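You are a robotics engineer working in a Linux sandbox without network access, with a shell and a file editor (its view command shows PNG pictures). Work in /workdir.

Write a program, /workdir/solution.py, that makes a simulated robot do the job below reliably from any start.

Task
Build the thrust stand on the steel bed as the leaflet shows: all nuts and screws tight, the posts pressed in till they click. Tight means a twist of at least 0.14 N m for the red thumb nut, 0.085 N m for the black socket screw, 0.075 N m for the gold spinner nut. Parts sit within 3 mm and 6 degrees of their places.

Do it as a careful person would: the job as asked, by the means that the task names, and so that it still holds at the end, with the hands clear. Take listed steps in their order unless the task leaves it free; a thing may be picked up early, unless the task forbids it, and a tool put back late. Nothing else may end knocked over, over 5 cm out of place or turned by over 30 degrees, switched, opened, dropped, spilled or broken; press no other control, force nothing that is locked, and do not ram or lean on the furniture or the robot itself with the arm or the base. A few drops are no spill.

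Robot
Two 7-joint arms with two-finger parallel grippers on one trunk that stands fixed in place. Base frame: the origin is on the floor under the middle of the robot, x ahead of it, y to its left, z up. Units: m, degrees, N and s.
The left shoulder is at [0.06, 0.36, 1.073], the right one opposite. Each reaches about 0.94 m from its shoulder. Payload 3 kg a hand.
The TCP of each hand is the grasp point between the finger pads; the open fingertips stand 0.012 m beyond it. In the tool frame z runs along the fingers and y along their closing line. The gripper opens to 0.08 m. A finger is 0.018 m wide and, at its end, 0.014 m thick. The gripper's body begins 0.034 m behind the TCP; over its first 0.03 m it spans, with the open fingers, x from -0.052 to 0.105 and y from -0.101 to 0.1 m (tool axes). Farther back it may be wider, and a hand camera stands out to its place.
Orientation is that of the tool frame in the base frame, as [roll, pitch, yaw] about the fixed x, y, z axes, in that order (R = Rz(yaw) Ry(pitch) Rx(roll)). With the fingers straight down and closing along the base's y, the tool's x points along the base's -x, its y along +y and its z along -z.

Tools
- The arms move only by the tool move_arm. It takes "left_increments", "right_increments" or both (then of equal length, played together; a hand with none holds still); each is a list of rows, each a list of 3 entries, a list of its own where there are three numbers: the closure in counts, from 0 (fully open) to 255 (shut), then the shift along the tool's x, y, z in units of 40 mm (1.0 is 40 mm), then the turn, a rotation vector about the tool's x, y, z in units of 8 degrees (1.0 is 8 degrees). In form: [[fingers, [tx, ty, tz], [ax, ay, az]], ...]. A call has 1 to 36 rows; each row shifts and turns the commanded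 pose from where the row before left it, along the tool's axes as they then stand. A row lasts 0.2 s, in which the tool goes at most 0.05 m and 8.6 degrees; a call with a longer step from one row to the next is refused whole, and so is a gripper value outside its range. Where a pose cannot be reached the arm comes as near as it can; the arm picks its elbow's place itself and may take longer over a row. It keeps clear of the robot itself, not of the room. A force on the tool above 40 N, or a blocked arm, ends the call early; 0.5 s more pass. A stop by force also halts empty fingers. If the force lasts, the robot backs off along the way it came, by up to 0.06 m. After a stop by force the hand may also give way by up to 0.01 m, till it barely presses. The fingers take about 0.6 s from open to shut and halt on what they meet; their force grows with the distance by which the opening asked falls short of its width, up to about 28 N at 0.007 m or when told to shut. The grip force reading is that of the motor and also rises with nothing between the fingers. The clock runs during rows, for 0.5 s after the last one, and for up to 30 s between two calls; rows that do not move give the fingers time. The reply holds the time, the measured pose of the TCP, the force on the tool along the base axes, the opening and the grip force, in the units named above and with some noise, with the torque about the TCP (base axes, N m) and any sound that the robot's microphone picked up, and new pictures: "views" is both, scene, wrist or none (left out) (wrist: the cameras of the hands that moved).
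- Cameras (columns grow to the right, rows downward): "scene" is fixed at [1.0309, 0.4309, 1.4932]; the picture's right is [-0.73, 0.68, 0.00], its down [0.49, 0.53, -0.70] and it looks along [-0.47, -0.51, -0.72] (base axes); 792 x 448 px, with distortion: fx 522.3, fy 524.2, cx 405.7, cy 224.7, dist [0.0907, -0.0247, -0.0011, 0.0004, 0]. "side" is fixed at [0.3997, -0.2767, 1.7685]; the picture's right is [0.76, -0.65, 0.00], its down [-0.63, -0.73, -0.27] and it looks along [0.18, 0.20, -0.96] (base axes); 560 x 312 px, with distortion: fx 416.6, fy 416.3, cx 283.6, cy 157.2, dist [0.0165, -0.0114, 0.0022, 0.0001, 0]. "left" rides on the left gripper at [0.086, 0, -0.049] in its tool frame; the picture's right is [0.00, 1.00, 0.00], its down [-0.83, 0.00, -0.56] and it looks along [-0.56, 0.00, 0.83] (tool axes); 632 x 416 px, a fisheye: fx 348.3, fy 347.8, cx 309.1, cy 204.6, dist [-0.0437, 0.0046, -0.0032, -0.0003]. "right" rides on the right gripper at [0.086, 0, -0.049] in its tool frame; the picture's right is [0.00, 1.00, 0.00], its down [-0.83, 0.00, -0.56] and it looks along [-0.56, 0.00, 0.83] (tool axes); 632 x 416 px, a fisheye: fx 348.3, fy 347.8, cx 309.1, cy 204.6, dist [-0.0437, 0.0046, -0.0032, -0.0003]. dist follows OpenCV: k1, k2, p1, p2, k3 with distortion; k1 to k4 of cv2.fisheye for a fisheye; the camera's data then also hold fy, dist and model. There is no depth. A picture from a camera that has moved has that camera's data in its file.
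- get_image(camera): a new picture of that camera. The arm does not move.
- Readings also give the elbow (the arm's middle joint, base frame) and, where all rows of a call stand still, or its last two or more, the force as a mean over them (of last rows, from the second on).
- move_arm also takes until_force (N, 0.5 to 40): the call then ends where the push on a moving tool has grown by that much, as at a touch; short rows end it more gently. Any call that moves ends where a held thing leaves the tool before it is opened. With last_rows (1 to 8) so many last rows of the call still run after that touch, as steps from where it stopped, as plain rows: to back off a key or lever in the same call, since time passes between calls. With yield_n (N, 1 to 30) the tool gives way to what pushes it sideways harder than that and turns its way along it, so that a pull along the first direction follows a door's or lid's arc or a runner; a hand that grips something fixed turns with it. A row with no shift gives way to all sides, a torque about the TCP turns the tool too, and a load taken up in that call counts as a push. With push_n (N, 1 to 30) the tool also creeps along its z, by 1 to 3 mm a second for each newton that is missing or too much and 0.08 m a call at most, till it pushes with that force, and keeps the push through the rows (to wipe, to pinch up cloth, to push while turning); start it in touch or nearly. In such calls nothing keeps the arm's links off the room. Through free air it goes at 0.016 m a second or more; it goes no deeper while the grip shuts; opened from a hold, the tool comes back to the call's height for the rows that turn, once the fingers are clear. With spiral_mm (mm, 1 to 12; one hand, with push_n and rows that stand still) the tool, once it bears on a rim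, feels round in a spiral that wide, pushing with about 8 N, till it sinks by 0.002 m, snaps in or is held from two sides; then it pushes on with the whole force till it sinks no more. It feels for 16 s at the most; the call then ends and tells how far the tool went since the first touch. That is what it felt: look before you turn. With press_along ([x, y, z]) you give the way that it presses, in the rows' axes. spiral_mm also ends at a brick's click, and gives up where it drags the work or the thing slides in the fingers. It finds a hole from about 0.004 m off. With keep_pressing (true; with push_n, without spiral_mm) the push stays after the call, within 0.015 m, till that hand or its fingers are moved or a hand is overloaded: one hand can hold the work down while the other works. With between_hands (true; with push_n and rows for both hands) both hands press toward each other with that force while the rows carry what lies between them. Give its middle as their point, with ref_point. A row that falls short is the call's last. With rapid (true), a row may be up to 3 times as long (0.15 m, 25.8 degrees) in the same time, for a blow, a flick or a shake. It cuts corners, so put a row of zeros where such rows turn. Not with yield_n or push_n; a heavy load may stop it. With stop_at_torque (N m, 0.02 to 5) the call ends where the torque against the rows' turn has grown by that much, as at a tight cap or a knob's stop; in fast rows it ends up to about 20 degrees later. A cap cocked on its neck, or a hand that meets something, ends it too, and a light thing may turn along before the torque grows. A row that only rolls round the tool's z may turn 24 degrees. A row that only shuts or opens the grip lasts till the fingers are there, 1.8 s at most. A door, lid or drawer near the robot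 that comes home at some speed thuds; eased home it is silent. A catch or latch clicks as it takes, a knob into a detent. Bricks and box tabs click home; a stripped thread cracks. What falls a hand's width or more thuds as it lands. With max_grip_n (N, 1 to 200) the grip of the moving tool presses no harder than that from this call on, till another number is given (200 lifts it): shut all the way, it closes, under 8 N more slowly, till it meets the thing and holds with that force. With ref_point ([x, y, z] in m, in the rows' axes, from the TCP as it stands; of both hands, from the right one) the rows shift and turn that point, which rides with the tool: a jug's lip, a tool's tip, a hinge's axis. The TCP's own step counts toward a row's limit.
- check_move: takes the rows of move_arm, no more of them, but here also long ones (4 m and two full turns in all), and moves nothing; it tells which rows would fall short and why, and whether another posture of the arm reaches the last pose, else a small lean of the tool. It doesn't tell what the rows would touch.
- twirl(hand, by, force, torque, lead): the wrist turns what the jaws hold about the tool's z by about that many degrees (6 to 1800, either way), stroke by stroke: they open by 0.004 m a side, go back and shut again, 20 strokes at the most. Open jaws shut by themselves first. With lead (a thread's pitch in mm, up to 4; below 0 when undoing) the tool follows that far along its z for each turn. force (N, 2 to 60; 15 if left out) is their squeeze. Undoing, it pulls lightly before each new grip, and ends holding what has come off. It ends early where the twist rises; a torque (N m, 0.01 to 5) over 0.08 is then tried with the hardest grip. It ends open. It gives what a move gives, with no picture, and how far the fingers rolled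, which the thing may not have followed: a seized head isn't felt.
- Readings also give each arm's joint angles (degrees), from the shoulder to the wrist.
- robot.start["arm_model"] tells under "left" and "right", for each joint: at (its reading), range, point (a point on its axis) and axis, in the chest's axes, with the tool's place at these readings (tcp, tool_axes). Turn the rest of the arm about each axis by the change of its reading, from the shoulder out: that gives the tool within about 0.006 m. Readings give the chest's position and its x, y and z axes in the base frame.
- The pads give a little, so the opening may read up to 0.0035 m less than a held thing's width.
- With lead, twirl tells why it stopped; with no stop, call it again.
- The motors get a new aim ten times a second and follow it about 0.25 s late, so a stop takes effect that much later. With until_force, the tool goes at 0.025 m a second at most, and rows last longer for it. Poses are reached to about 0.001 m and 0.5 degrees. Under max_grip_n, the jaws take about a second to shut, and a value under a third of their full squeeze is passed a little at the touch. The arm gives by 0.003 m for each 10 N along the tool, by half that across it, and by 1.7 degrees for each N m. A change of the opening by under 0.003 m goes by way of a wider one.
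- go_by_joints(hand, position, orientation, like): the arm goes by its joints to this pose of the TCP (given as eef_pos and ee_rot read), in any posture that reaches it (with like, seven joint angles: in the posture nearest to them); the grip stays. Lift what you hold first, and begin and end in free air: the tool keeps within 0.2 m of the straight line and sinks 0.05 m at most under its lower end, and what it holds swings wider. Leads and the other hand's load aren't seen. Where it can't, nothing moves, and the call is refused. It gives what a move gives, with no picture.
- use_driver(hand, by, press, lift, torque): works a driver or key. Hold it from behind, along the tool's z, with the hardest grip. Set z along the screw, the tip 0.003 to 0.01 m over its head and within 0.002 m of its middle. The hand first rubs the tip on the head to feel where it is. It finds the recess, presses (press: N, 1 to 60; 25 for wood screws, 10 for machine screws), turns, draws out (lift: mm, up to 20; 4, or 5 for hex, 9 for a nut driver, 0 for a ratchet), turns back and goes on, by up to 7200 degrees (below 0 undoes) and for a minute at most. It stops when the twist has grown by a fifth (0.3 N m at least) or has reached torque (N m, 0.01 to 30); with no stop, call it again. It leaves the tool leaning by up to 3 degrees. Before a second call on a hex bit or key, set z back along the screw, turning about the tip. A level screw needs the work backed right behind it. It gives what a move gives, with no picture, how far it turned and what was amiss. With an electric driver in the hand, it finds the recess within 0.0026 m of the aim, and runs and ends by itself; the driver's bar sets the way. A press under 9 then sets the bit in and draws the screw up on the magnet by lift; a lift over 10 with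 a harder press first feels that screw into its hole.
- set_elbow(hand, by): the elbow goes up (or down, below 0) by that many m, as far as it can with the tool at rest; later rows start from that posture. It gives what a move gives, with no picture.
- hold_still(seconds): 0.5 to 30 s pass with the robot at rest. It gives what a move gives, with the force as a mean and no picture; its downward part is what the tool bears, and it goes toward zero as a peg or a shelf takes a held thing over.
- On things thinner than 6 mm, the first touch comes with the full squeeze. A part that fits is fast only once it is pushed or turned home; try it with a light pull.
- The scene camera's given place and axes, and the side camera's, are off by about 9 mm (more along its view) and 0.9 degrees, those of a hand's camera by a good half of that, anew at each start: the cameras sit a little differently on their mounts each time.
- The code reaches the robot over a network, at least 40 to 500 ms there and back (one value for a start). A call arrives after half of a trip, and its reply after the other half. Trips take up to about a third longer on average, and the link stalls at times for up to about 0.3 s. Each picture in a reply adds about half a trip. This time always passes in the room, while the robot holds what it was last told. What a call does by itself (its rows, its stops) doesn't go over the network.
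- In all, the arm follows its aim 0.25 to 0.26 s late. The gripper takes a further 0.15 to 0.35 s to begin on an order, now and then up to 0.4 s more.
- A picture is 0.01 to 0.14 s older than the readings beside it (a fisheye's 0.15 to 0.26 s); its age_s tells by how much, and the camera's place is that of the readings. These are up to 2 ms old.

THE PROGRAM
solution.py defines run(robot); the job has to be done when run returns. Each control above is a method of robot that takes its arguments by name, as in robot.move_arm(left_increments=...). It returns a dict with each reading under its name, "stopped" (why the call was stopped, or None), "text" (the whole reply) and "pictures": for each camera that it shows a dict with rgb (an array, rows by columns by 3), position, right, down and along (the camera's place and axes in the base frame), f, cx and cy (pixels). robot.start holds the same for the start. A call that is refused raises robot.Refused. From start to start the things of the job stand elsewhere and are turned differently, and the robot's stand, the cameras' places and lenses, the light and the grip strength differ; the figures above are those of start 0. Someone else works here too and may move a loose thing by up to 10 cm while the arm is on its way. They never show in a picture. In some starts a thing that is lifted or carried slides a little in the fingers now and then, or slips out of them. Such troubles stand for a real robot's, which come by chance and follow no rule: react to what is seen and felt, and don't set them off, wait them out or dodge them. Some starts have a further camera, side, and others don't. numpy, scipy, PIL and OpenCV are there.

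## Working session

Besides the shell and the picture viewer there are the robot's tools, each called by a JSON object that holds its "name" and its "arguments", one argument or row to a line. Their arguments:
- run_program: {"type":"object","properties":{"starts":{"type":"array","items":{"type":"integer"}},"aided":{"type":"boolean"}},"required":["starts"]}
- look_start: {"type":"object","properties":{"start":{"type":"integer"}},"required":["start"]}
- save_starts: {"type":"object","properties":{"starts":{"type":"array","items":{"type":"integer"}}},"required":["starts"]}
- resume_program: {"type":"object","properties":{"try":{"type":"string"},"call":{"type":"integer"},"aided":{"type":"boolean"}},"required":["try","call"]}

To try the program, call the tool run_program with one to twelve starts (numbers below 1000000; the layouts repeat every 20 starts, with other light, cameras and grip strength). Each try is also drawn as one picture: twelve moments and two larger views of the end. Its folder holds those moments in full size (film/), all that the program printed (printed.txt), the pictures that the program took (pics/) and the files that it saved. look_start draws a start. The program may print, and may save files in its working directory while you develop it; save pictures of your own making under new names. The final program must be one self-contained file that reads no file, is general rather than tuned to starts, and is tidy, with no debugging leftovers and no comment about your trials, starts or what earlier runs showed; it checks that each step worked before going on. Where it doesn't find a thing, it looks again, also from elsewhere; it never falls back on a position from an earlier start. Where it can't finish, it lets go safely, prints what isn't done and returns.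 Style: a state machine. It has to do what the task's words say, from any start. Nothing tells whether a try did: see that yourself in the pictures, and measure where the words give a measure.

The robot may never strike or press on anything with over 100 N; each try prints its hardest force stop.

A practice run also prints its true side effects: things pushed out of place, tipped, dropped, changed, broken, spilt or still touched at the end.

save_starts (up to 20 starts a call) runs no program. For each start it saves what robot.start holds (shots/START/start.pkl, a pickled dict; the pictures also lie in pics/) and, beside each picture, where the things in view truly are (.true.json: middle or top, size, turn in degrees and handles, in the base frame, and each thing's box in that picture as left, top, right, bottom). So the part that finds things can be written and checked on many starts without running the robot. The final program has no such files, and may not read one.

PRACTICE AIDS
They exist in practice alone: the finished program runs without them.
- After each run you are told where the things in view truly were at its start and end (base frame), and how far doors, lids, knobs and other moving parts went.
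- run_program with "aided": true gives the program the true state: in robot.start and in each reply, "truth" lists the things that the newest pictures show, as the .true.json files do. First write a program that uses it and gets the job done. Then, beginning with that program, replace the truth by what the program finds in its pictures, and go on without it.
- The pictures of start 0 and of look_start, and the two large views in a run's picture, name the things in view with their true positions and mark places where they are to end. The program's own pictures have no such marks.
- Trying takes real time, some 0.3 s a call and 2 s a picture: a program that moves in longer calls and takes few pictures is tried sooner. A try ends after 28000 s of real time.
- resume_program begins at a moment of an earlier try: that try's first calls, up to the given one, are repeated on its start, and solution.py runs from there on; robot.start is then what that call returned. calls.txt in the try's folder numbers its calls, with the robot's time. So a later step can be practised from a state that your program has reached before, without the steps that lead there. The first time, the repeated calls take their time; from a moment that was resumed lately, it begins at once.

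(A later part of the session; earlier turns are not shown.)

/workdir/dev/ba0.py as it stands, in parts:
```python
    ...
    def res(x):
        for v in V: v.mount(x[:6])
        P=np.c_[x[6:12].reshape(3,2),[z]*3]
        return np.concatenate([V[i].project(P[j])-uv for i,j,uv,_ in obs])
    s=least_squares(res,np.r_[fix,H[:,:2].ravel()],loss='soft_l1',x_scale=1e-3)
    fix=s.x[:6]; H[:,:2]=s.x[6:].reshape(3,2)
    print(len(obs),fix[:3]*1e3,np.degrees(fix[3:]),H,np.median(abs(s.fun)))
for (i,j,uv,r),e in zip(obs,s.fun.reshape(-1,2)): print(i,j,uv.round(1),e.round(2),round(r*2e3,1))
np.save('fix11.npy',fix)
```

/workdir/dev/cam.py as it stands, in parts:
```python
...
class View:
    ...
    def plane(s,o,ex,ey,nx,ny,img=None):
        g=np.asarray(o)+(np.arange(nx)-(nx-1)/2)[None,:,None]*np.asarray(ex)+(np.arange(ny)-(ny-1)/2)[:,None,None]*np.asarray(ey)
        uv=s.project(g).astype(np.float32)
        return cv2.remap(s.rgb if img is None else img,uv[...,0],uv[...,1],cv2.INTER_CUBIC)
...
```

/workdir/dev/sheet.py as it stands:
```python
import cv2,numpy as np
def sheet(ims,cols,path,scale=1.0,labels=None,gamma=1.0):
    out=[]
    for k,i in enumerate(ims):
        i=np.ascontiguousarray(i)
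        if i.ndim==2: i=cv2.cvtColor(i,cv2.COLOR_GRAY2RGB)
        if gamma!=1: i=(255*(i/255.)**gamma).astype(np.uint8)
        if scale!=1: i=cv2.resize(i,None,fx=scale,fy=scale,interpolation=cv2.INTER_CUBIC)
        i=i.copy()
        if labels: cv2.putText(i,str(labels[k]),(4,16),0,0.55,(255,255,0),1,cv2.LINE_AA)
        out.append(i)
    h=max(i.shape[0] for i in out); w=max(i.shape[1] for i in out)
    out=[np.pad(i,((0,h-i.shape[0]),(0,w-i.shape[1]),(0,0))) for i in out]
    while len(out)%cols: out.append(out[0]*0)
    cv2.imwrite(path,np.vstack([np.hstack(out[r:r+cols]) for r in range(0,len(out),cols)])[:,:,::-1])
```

{"name": "run_program", "arguments": {
  "starts": [11]
}}

```text
start 11: the program ran to its end; ended at 76 s after 61 calls; force stops 3, the hardest at 48 N; side effects: none; picture: runs/006_start11/film.png
truly, at the start (base frame, m): brass spacer block middle [0.396, -0.057, 0.746], turned -111.0 degrees; load cell middle [0.33, -0.17, 0.753], turned 81.0 degrees; mounted motor middle [0.342, -0.37, 0.764], turned -121.0 degrees; pink propeller middle [0.578, -0.377, 0.757], turned -78.0 degrees; guard ring middle [0.573, 0.118, 0.748], turned 16.0 degrees; red thumb nut middle [0.423, -0.182, 0.747], turned -84.0 degrees; red thumb nut middle [0.381, 0.057, 0.747], turned 19.0 degrees; black socket screw middle [0.515, -0.422, 0.749], turned -112.0 degrees; black socket screw middle [0.409, -0.34, 0.749], turned 85.0 degrees; guard post middle [0.44, 0.135, 0.784], turned -90.0 degrees; guard post middle [0.44, 0.09, 0.784], turned -90.0 degrees; guard post middle [0.44, 0.045, 0.784], turned -90.0 degrees; gold spinner nut middle [0.63, -0.32, 0.751], turned 87.0 degrees; blue hex driver middle [0.458, -0.427, 0.815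], turned -90.0 degrees; leaflet middle [0.791, -0.228, 0.873], turned -94.0 degrees; steel bed middle [0.538, -0.145, 0.768], turned -90.0 degrees
truly, at the end (base frame, m): brass spacer block middle [0.396, -0.057, 0.746], turned -111.0 degrees; load cell middle [0.33, -0.17, 0.753], turned 81.0 degrees; mounted motor middle [0.342, -0.37, 0.764], turned -121.0 degrees; pink propeller middle [0.578, -0.377, 0.757], turned -78.0 degrees; guard ring middle [0.573, 0.118, 0.748], turned 16.0 degrees; red thumb nut middle [0.423, -0.182, 0.747], turned -84.0 degrees; red thumb nut middle [0.381, 0.057, 0.747], turned 19.0 degrees; black socket screw middle [0.515, -0.422, 0.749], turned -112.0 degrees; black socket screw middle [0.409, -0.34, 0.749], turned 85.0 degrees; guard post middle [0.44, 0.135, 0.784], turned -90.0 degrees; guard post middle [0.44, 0.09, 0.784], turned -90.0 degrees; guard post middle [0.44, 0.045, 0.784], turned -90.0 degrees; gold spinner nut middle [0.63, -0.32, 0.751], turned 87.0 degrees; steel bed middle [0.538, -0.145, 0.768], turned -90.0 degrees; blue hex driver middle [0.458, -0.427, 0.815], turned -90.0 degrees; boxed receiver middle [0.463, 0.32, 0.748], turned -170.0 degrees
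truly, parts that move: teal mailer right inner wall turns from 90 (shut) to 0 (open) degrees: -0 at the start, -0 to -0 on the way, -0 at the end; teal mailer right wall top turns from 90 (shut) to 0 (open) degrees: -0 at the start, -0 to -0 on the way, -0 at the end
hand -y [ 0.5    -0.0513  1.1894]
hand -x [ 0.5    -0.0624  1.1813]
finger [0.5    0.0488 1.1118]
SHORT stopped in row 7 (right hand): the force on the tool passed its limit at 48 N (the readings are from after the stop) (hand on the other arm); the commanded pose is now the measured one dp [ 8.3 -0.4  1.4] dr [ 2.33  1.18 58.39] [20.4, -5.5, 5.8, 127.5, 0.2, 60.5, -5.6]
SHORT None dp [-18.1  11.1  -1.3] dr [0.11 1.27 0.77] [33.8, -3.0, 4.9, 125.2, 57.0, 42.9, -90.0]
SHORT stopped in row 1 (left hand): the force on the tool passed its limit at 45 N (the readings are from after the stop) (hand on the other arm); the commanded pose is now the measured one dp [-5.9 -7.7  0.4] dr [0.09 1.48 2.39] [33.8, 0.9, 5.4, 120.2, 55.7, 44.3, -89.3]
SHORT None dp [-2.9 -3.9  5.5] dr [0.3  0.28 0.08] [34.3, 1.1, 6.0, 120.8, 56.8, 40.5, -88.9]
finger2 [0.5    0.0881 1.1043]
SHORT stopped in row 3 (left hand): the force on the tool passed its limit at 40 N (the readings are from after the stop) (hand on the other arm); the commanded pose is now the measured one dp [ 160.  -374.   -97.9] dr [ -0.67   1.51 -27.49] [18.2, -8.5, 3.7, 131.0, 1.6, 59.0, -6.5]
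SHORT None dp [-6.   9.7  0.3] dr [0.1  0.07 0.07] [34.9, 1.4, 6.6, 120.5, 56.7, 39.9, -88.1]
studs [ 0.5231 -0.06    0.8749]
posts [0.4118 0.0797 0.893 ]
spin [ 0.6249 -0.317   0.8495]
prop [ 0.5722 -0.376   0.8545]
driver [ 0.4276 -0.3907  0.9072]
screw [ 0.41   -0.3342  0.8495]
motor [ 0.3436 -0.3672  0.8545]
nut [ 0.424  -0.1762  0.8495]
SHORT None dp [10.2 -2.5  0. ] dr [-0.6   0.56  7.07] [-58.5, -98.8, 75.6, 139.1, 65.9, 117.0, 118.8]
SHORT None dp [ 9.9 -3.6 85.8] dr [-0.12  0.52  7.03] [-58.4, -98.6, 76.1, 139.6, 66.6, 116.7, 118.6]
cell [ 0.3481 -0.1595  0.8602]
SHORT None dp [-161.3 -244.8   -0.6] dr [  1.42   0.42 156.58] [-58.9, -98.1, 75.7, 139.1, 65.9, 117.2, 118.8]
SHORT None dp [-160.3 -245.1   94.3] dr [  1.42   0.41 155.98] [-59.4, -98.7, 75.5, 138.9, 66.2, 117.8, 118.9]
ring [0.5195 0.0819 0.8552]
```

View /workdir/v/b.png

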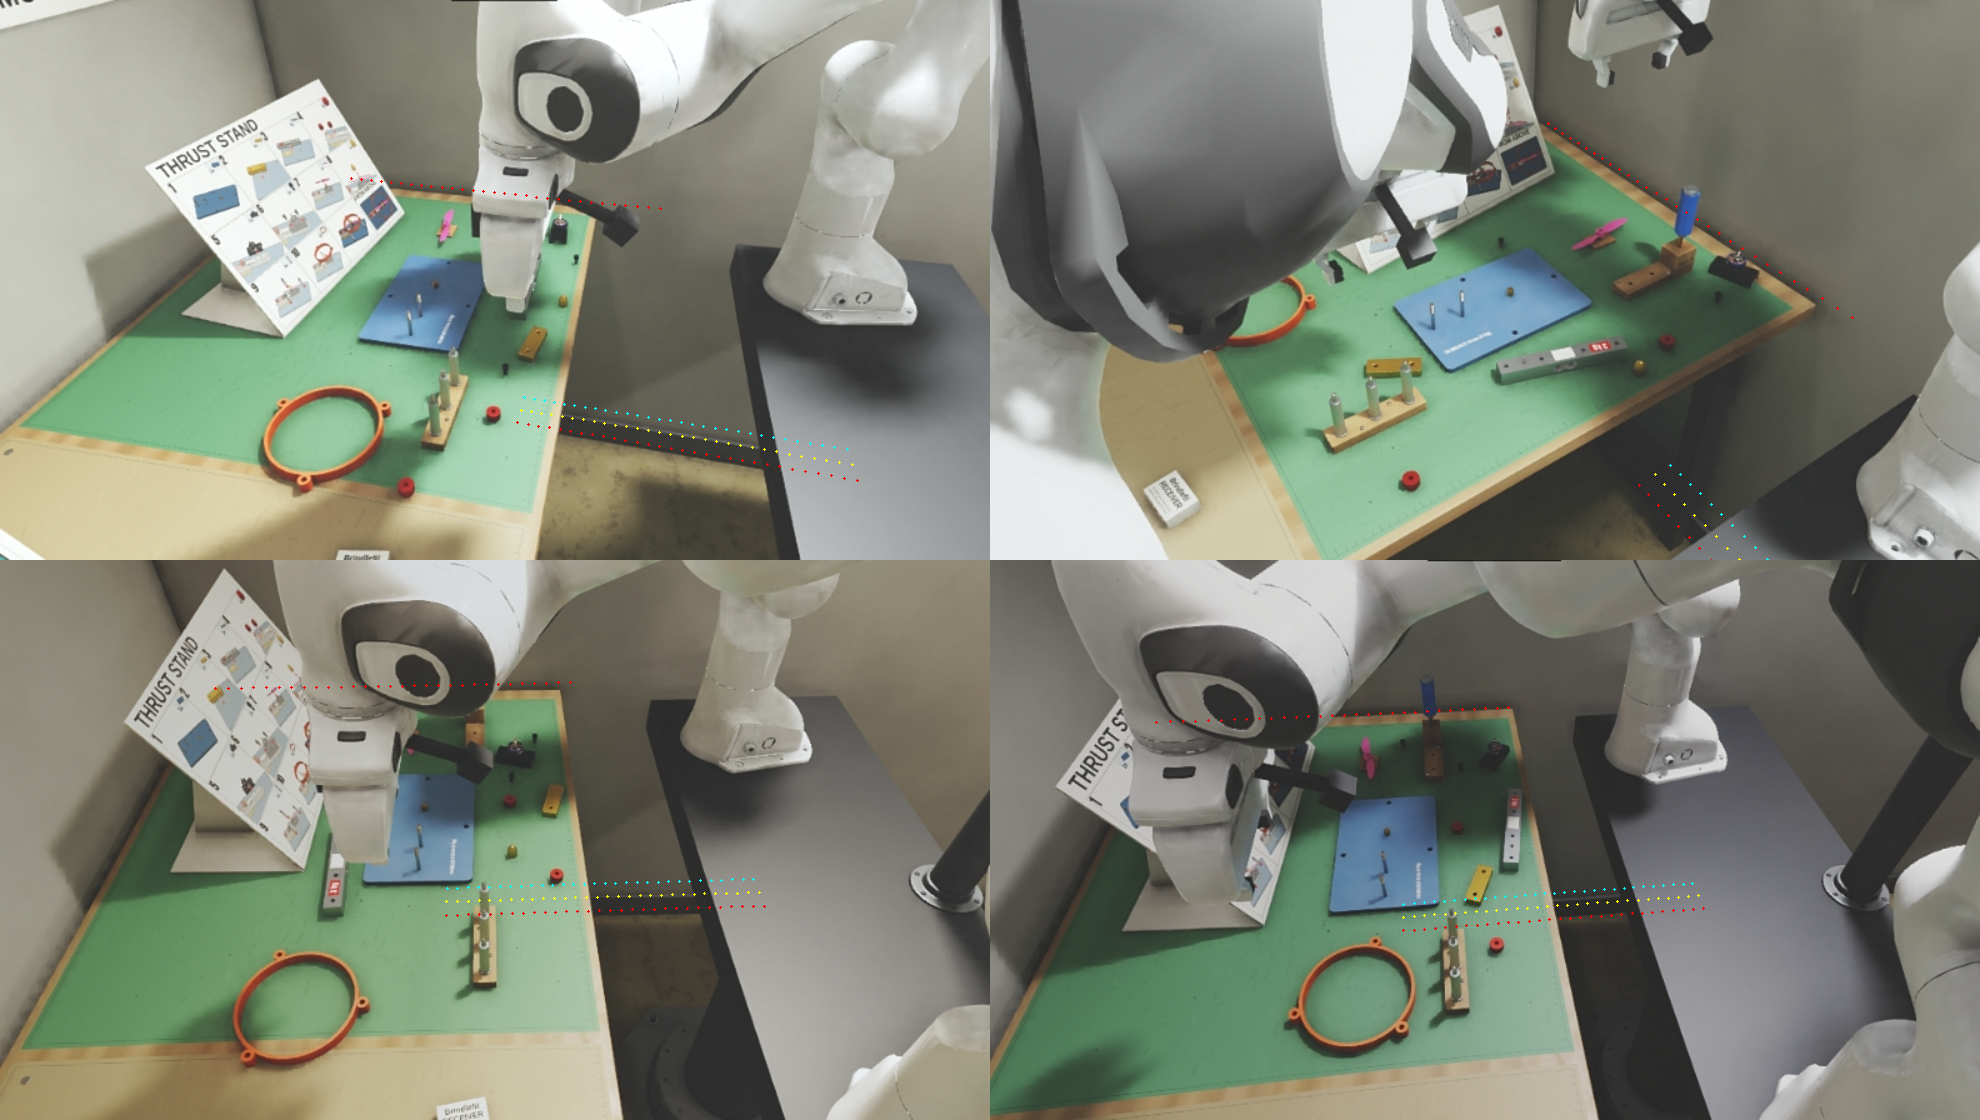

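```bash
cd /workdir; python3 -c "
import sys; sys.path.insert(0,'dev')
from sheet import *; import pickle
L=pickle.load(open('runs/006_start11/log.pkl','rb'))
L=L[:12]
sheet([l['pic']['rgb'][::-1,::-1] for l in L],3,'v/a.png',1.0,[l['tag'] for l in L],gamma=0.75)
"
```

```text
(no output)
```

View /workdir/v/a.png

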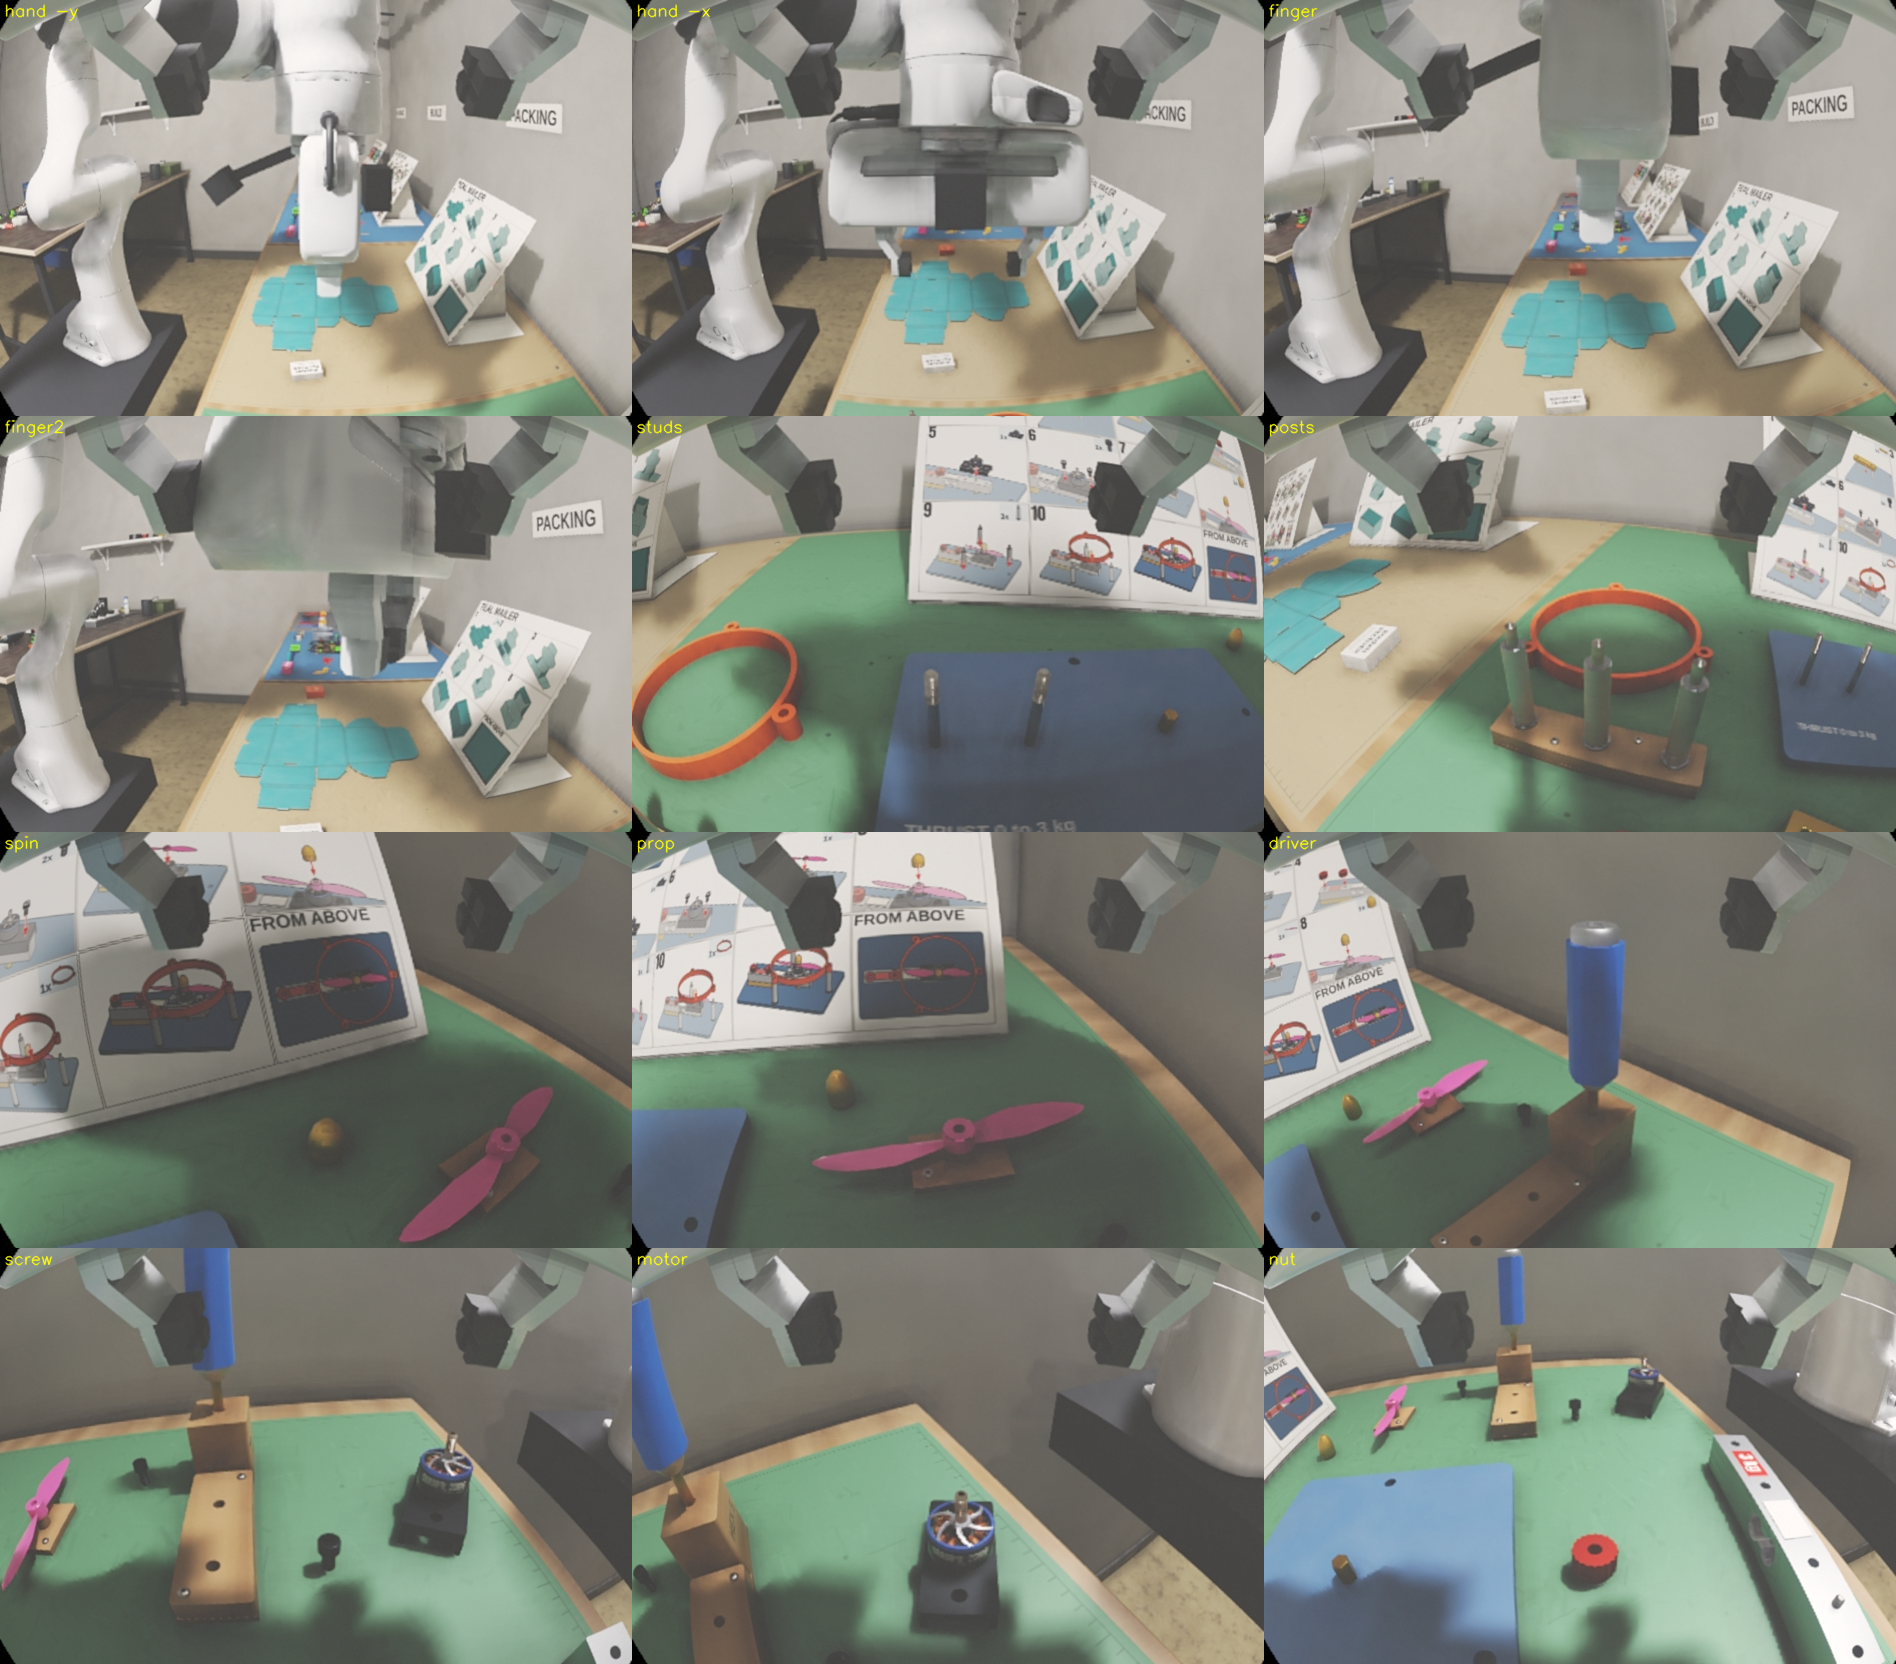

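```bash
cd /workdir/dev; cat > meas.py <<'EOF'
import pickle,numpy as np,cv2
from cam import *; from sheet import sheet
np.set_printoptions(precision=4,suppress=True,linewidth=200)
def grid(im,res,step,x0=0,y0=0,gamma=0.7,lab=2):
    im=(255*(im/255.)**gamma).astype(np.uint8); o=im.copy(); h,w=im.shape[:2]
    for k in range(-60,61):
        x=int(round((w-1)/2+(k*step-x0)/res)); y=int(round((h-1)/2-(k*step-y0)/res))
        c=(255,255,0) if k%lab==0 else (0,255,255)
        if 0<=x<w:
            cv2.line(o,(x,0),(x,h),c,1)
            if k%lab==0: cv2.putText(im,'%g'%round(k*step*1e3),(x+2,h-4),0,0.4,(255,255,255),1,cv2.LINE_AA)
        if 0<=y<h:
            cv2.line(o,(0,y),(w,y),c,1)
            if k%lab==0: cv2.putText(im,'%g'%round(k*step*1e3),(2,y-2),0,0.4,(255,255,255),1,cv2.LINE_AA)
    return cv2.addWeighted(im,0.78,o,0.22,0)
def side(v,P,w,h,res,step=0.005,z0=0.74,ex=None):
    d=np.array(P)-v.p; d[2]=0; d/=np.linalg.norm(d)
    if ex is None: ex=np.array([d[1],-d[0],0])
    return grid(v.plane(P,np.array(ex)*res,[0,0,-res],int(w/res),int(h/res)),res,step,0,P[2]-z0)
def top(v,P,yaw,w,h,res,step=0.005):
    c,s=np.cos(np.radians(yaw)),np.sin(np.radians(yaw))
    return grid(v.plane(P,np.array([c,s,0])*res,np.array([s,-c,0])*res,int(w/res),int(h/res)),res,step)
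if __name__=='__main__':
    fix=np.load('fix11.npy')
    L=pickle.load(open('../runs/006_start11/log.pkl','rb')); V=[View(l['pic'],fix) for l in L]
    ims=[side(V[0],L[0]['lp']+[0,0,0.08],0.24,0.22,0.0005,0.01,L[0]['lp'][2],[1,0,0]),side(V[1],L[1]['lp']+[0,0,0.08],0.24,0.22,0.0005,0.01,L[1]['lp'][2],[1,0,0]),
     side(V[2],L[2]['lp']+[0,0,0.03],0.12,0.11,0.00025,0.005,L[2]['lp'][2],[1,0,0]),
     side(V[4],[0.538,-0.06,0.77],0.08,0.08,0.00018,ex=[0,-1,0]),side(V[5],[0.44,0.09,0.785],0.08,0.1,0.00022),side(V[6],[0.63,-0.32,0.752],0.04,0.04,0.0001),
     side(V[7],[0.578,-0.377,0.752],0.04,0.04,0.0001),side(V[8],[0.458,-0.427,0.82],0.16,0.17,0.0004),side(V[9],[0.409,-0.34,0.752],0.04,0.04,0.0001),
     side(V[10],[0.342,-0.37,0.765],0.07,0.07,0.00016),side(V[11],[0.423,-0.182,0.752],0.04,0.04,0.0001),side(V[9],[0.342,-0.37,0.765],0.07,0.07,0.00016)]
    sheet(ims,4,'../v/a.png')
EOF
python3 meas.py
```

```text
(no output)
```

View /workdir/v/a.png

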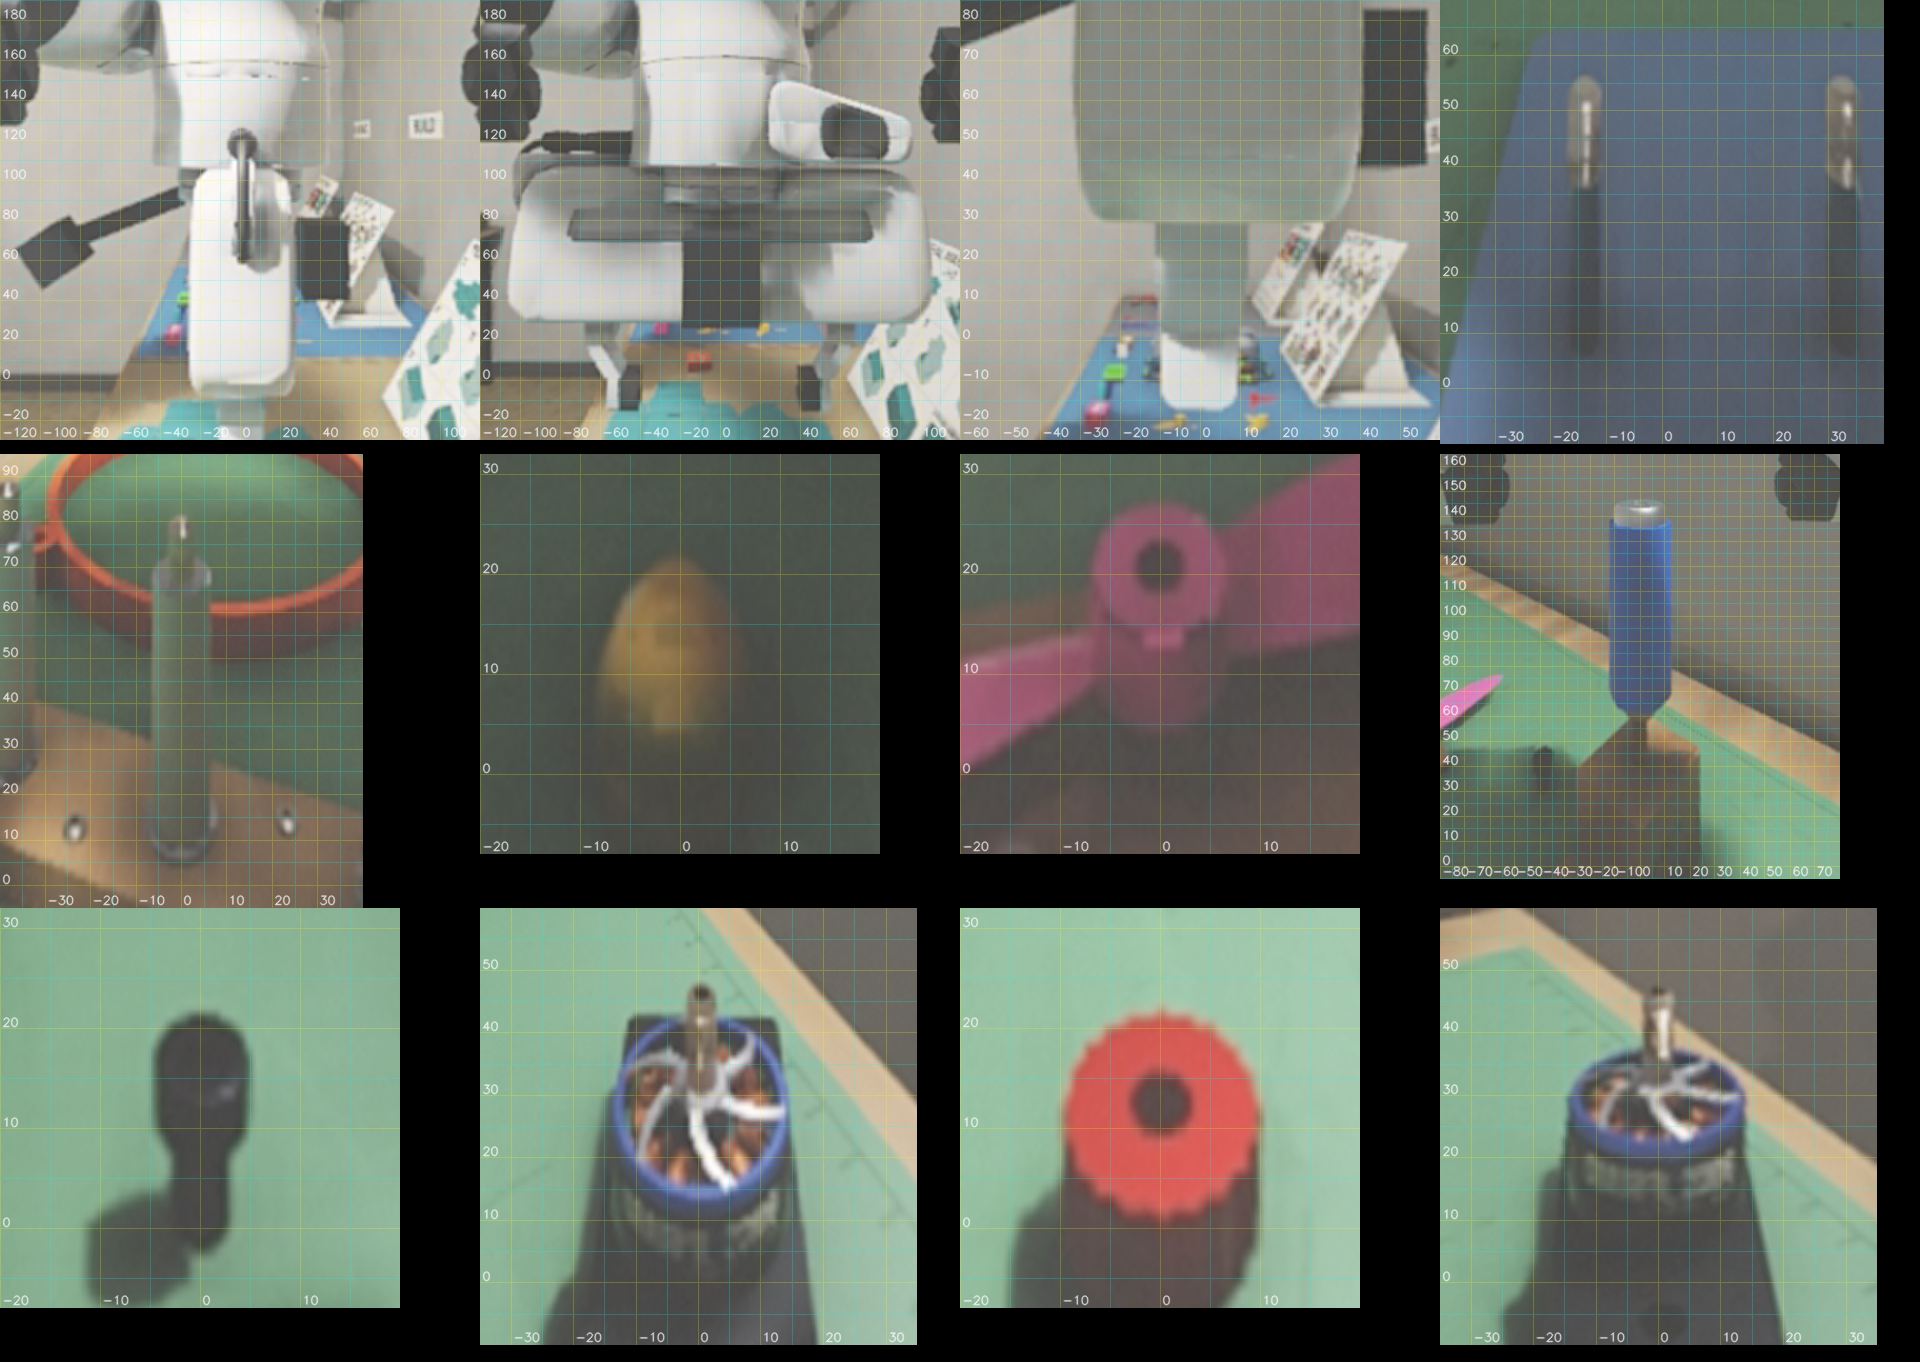

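```bash
cd /workdir/dev; sed -e "s#^V=\[View#L+=pickle.load(open('../runs/006_start11/log.pkl','rb'))[4:]\nV=[View#" -e 's/P=np.c_\[x\[6:12\].reshape(3,2),\[z\]\*3\]/P=np.c_[x[6:12].reshape(3,2),[x[12]]*3]/' -e 's/np.r_\[fix,H\[:,:2\].ravel()\]/np.r_[fix,H[:,:2].ravel(),H[0,2]]/' -e 's/H\[:,:2\]=s.x\[6:\].reshape(3,2)/H[:,:2]=s.x[6:12].reshape(3,2); H[:,2]=s.x[12]/' ba0.py > ba1.py; python3 ba1.py | (head -9; echo; tail -8)
cat > m2.py <<'EOF'
from meas import *
fix=np.load('fix11.npy')
A=[View(l['pic'],fix) for l in pickle.load(open('../runs/003_start11/log.pkl','rb'))]
B=[View(l['pic'],fix) for l in pickle.load(open('../runs/004_start11/log.pkl','rb'))]
ims=[top(B[12],[0.33,-0.17,0.762],81,0.19,0.045,0.0002),top(B[13],[0.33,-0.17,0.762],81,0.19,0.045,0.0002),
 np.hstack([top(A[10],[0.396,-0.057,0.752],-111,0.095,0.045,0.0002),top(A[11],[0.396,-0.057,0.752],-111,0.095,0.045,0.0002)]),
 top(B[1],[0.578,-0.377,0.762],-78,0.19,0.045,0.0002),
 np.hstack([top(B[9],[0.342,-0.37,0.753],-121,0.095,0.045,0.0002),top(B[10],[0.342,-0.37,0.753],-121,0.095,0.045,0.0002)]),
 np.hstack([top(B[11],[0.342,-0.37,0.753],-121,0.095,0.045,0.0002),top(B[11],[0.342,-0.37,0.772],-121,0.095,0.045,0.0002)]),]
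sheet(ims,2,'../v/a.png')
ims=[top(B[5],[0.573,0.118,0.756],0,0.2,0.2,0.0003,0.01),top(A[0],[0.538,-0.145,0.75],-90,0.26,0.2,0.0004,0.01),top(A[8],[0.44,0.09,0.752],-90,0.2,0.2,0.0003,0.01),
  top(B[3],[0.458,-0.38,0.752],-90,0.2,0.2,0.0003,0.01),top(B[1],[0.578,-0.377,0.746],-90,0.2,0.2,0.0003,0.01),top(B[3],[0.458,-0.427,0.884],-90,0.06,0.06,0.0001,0.005)]
sheet(ims,3,'../v/b.png')
EOF
python3 m2.py
```

```text
16 [ 2.9053  3.2056 -0.7928] [-0.0697  0.416  -0.0422] [[ 0.538  -0.2539  0.7499]
 [ 0.4696 -0.1356  0.7499]
 [ 0.6064 -0.1355  0.7499]] 0.08143407417426829
31 [ 3.4166  3.2159 -0.3479] [0.0511 0.2795 0.0284] [[ 0.5379 -0.2541  0.7491]
 [ 0.4695 -0.1355  0.7491]
 [ 0.6065 -0.1356  0.7491]] 0.14877657322697502
33 [ 3.0447  3.2592 -0.8678] [-0.0638  0.3712  0.0005] [[ 0.5379 -0.2538  0.7499]
 [ 0.4695 -0.1355  0.7499]
 [ 0.6064 -0.1355  0.7499]] 0.13377760582211806
```

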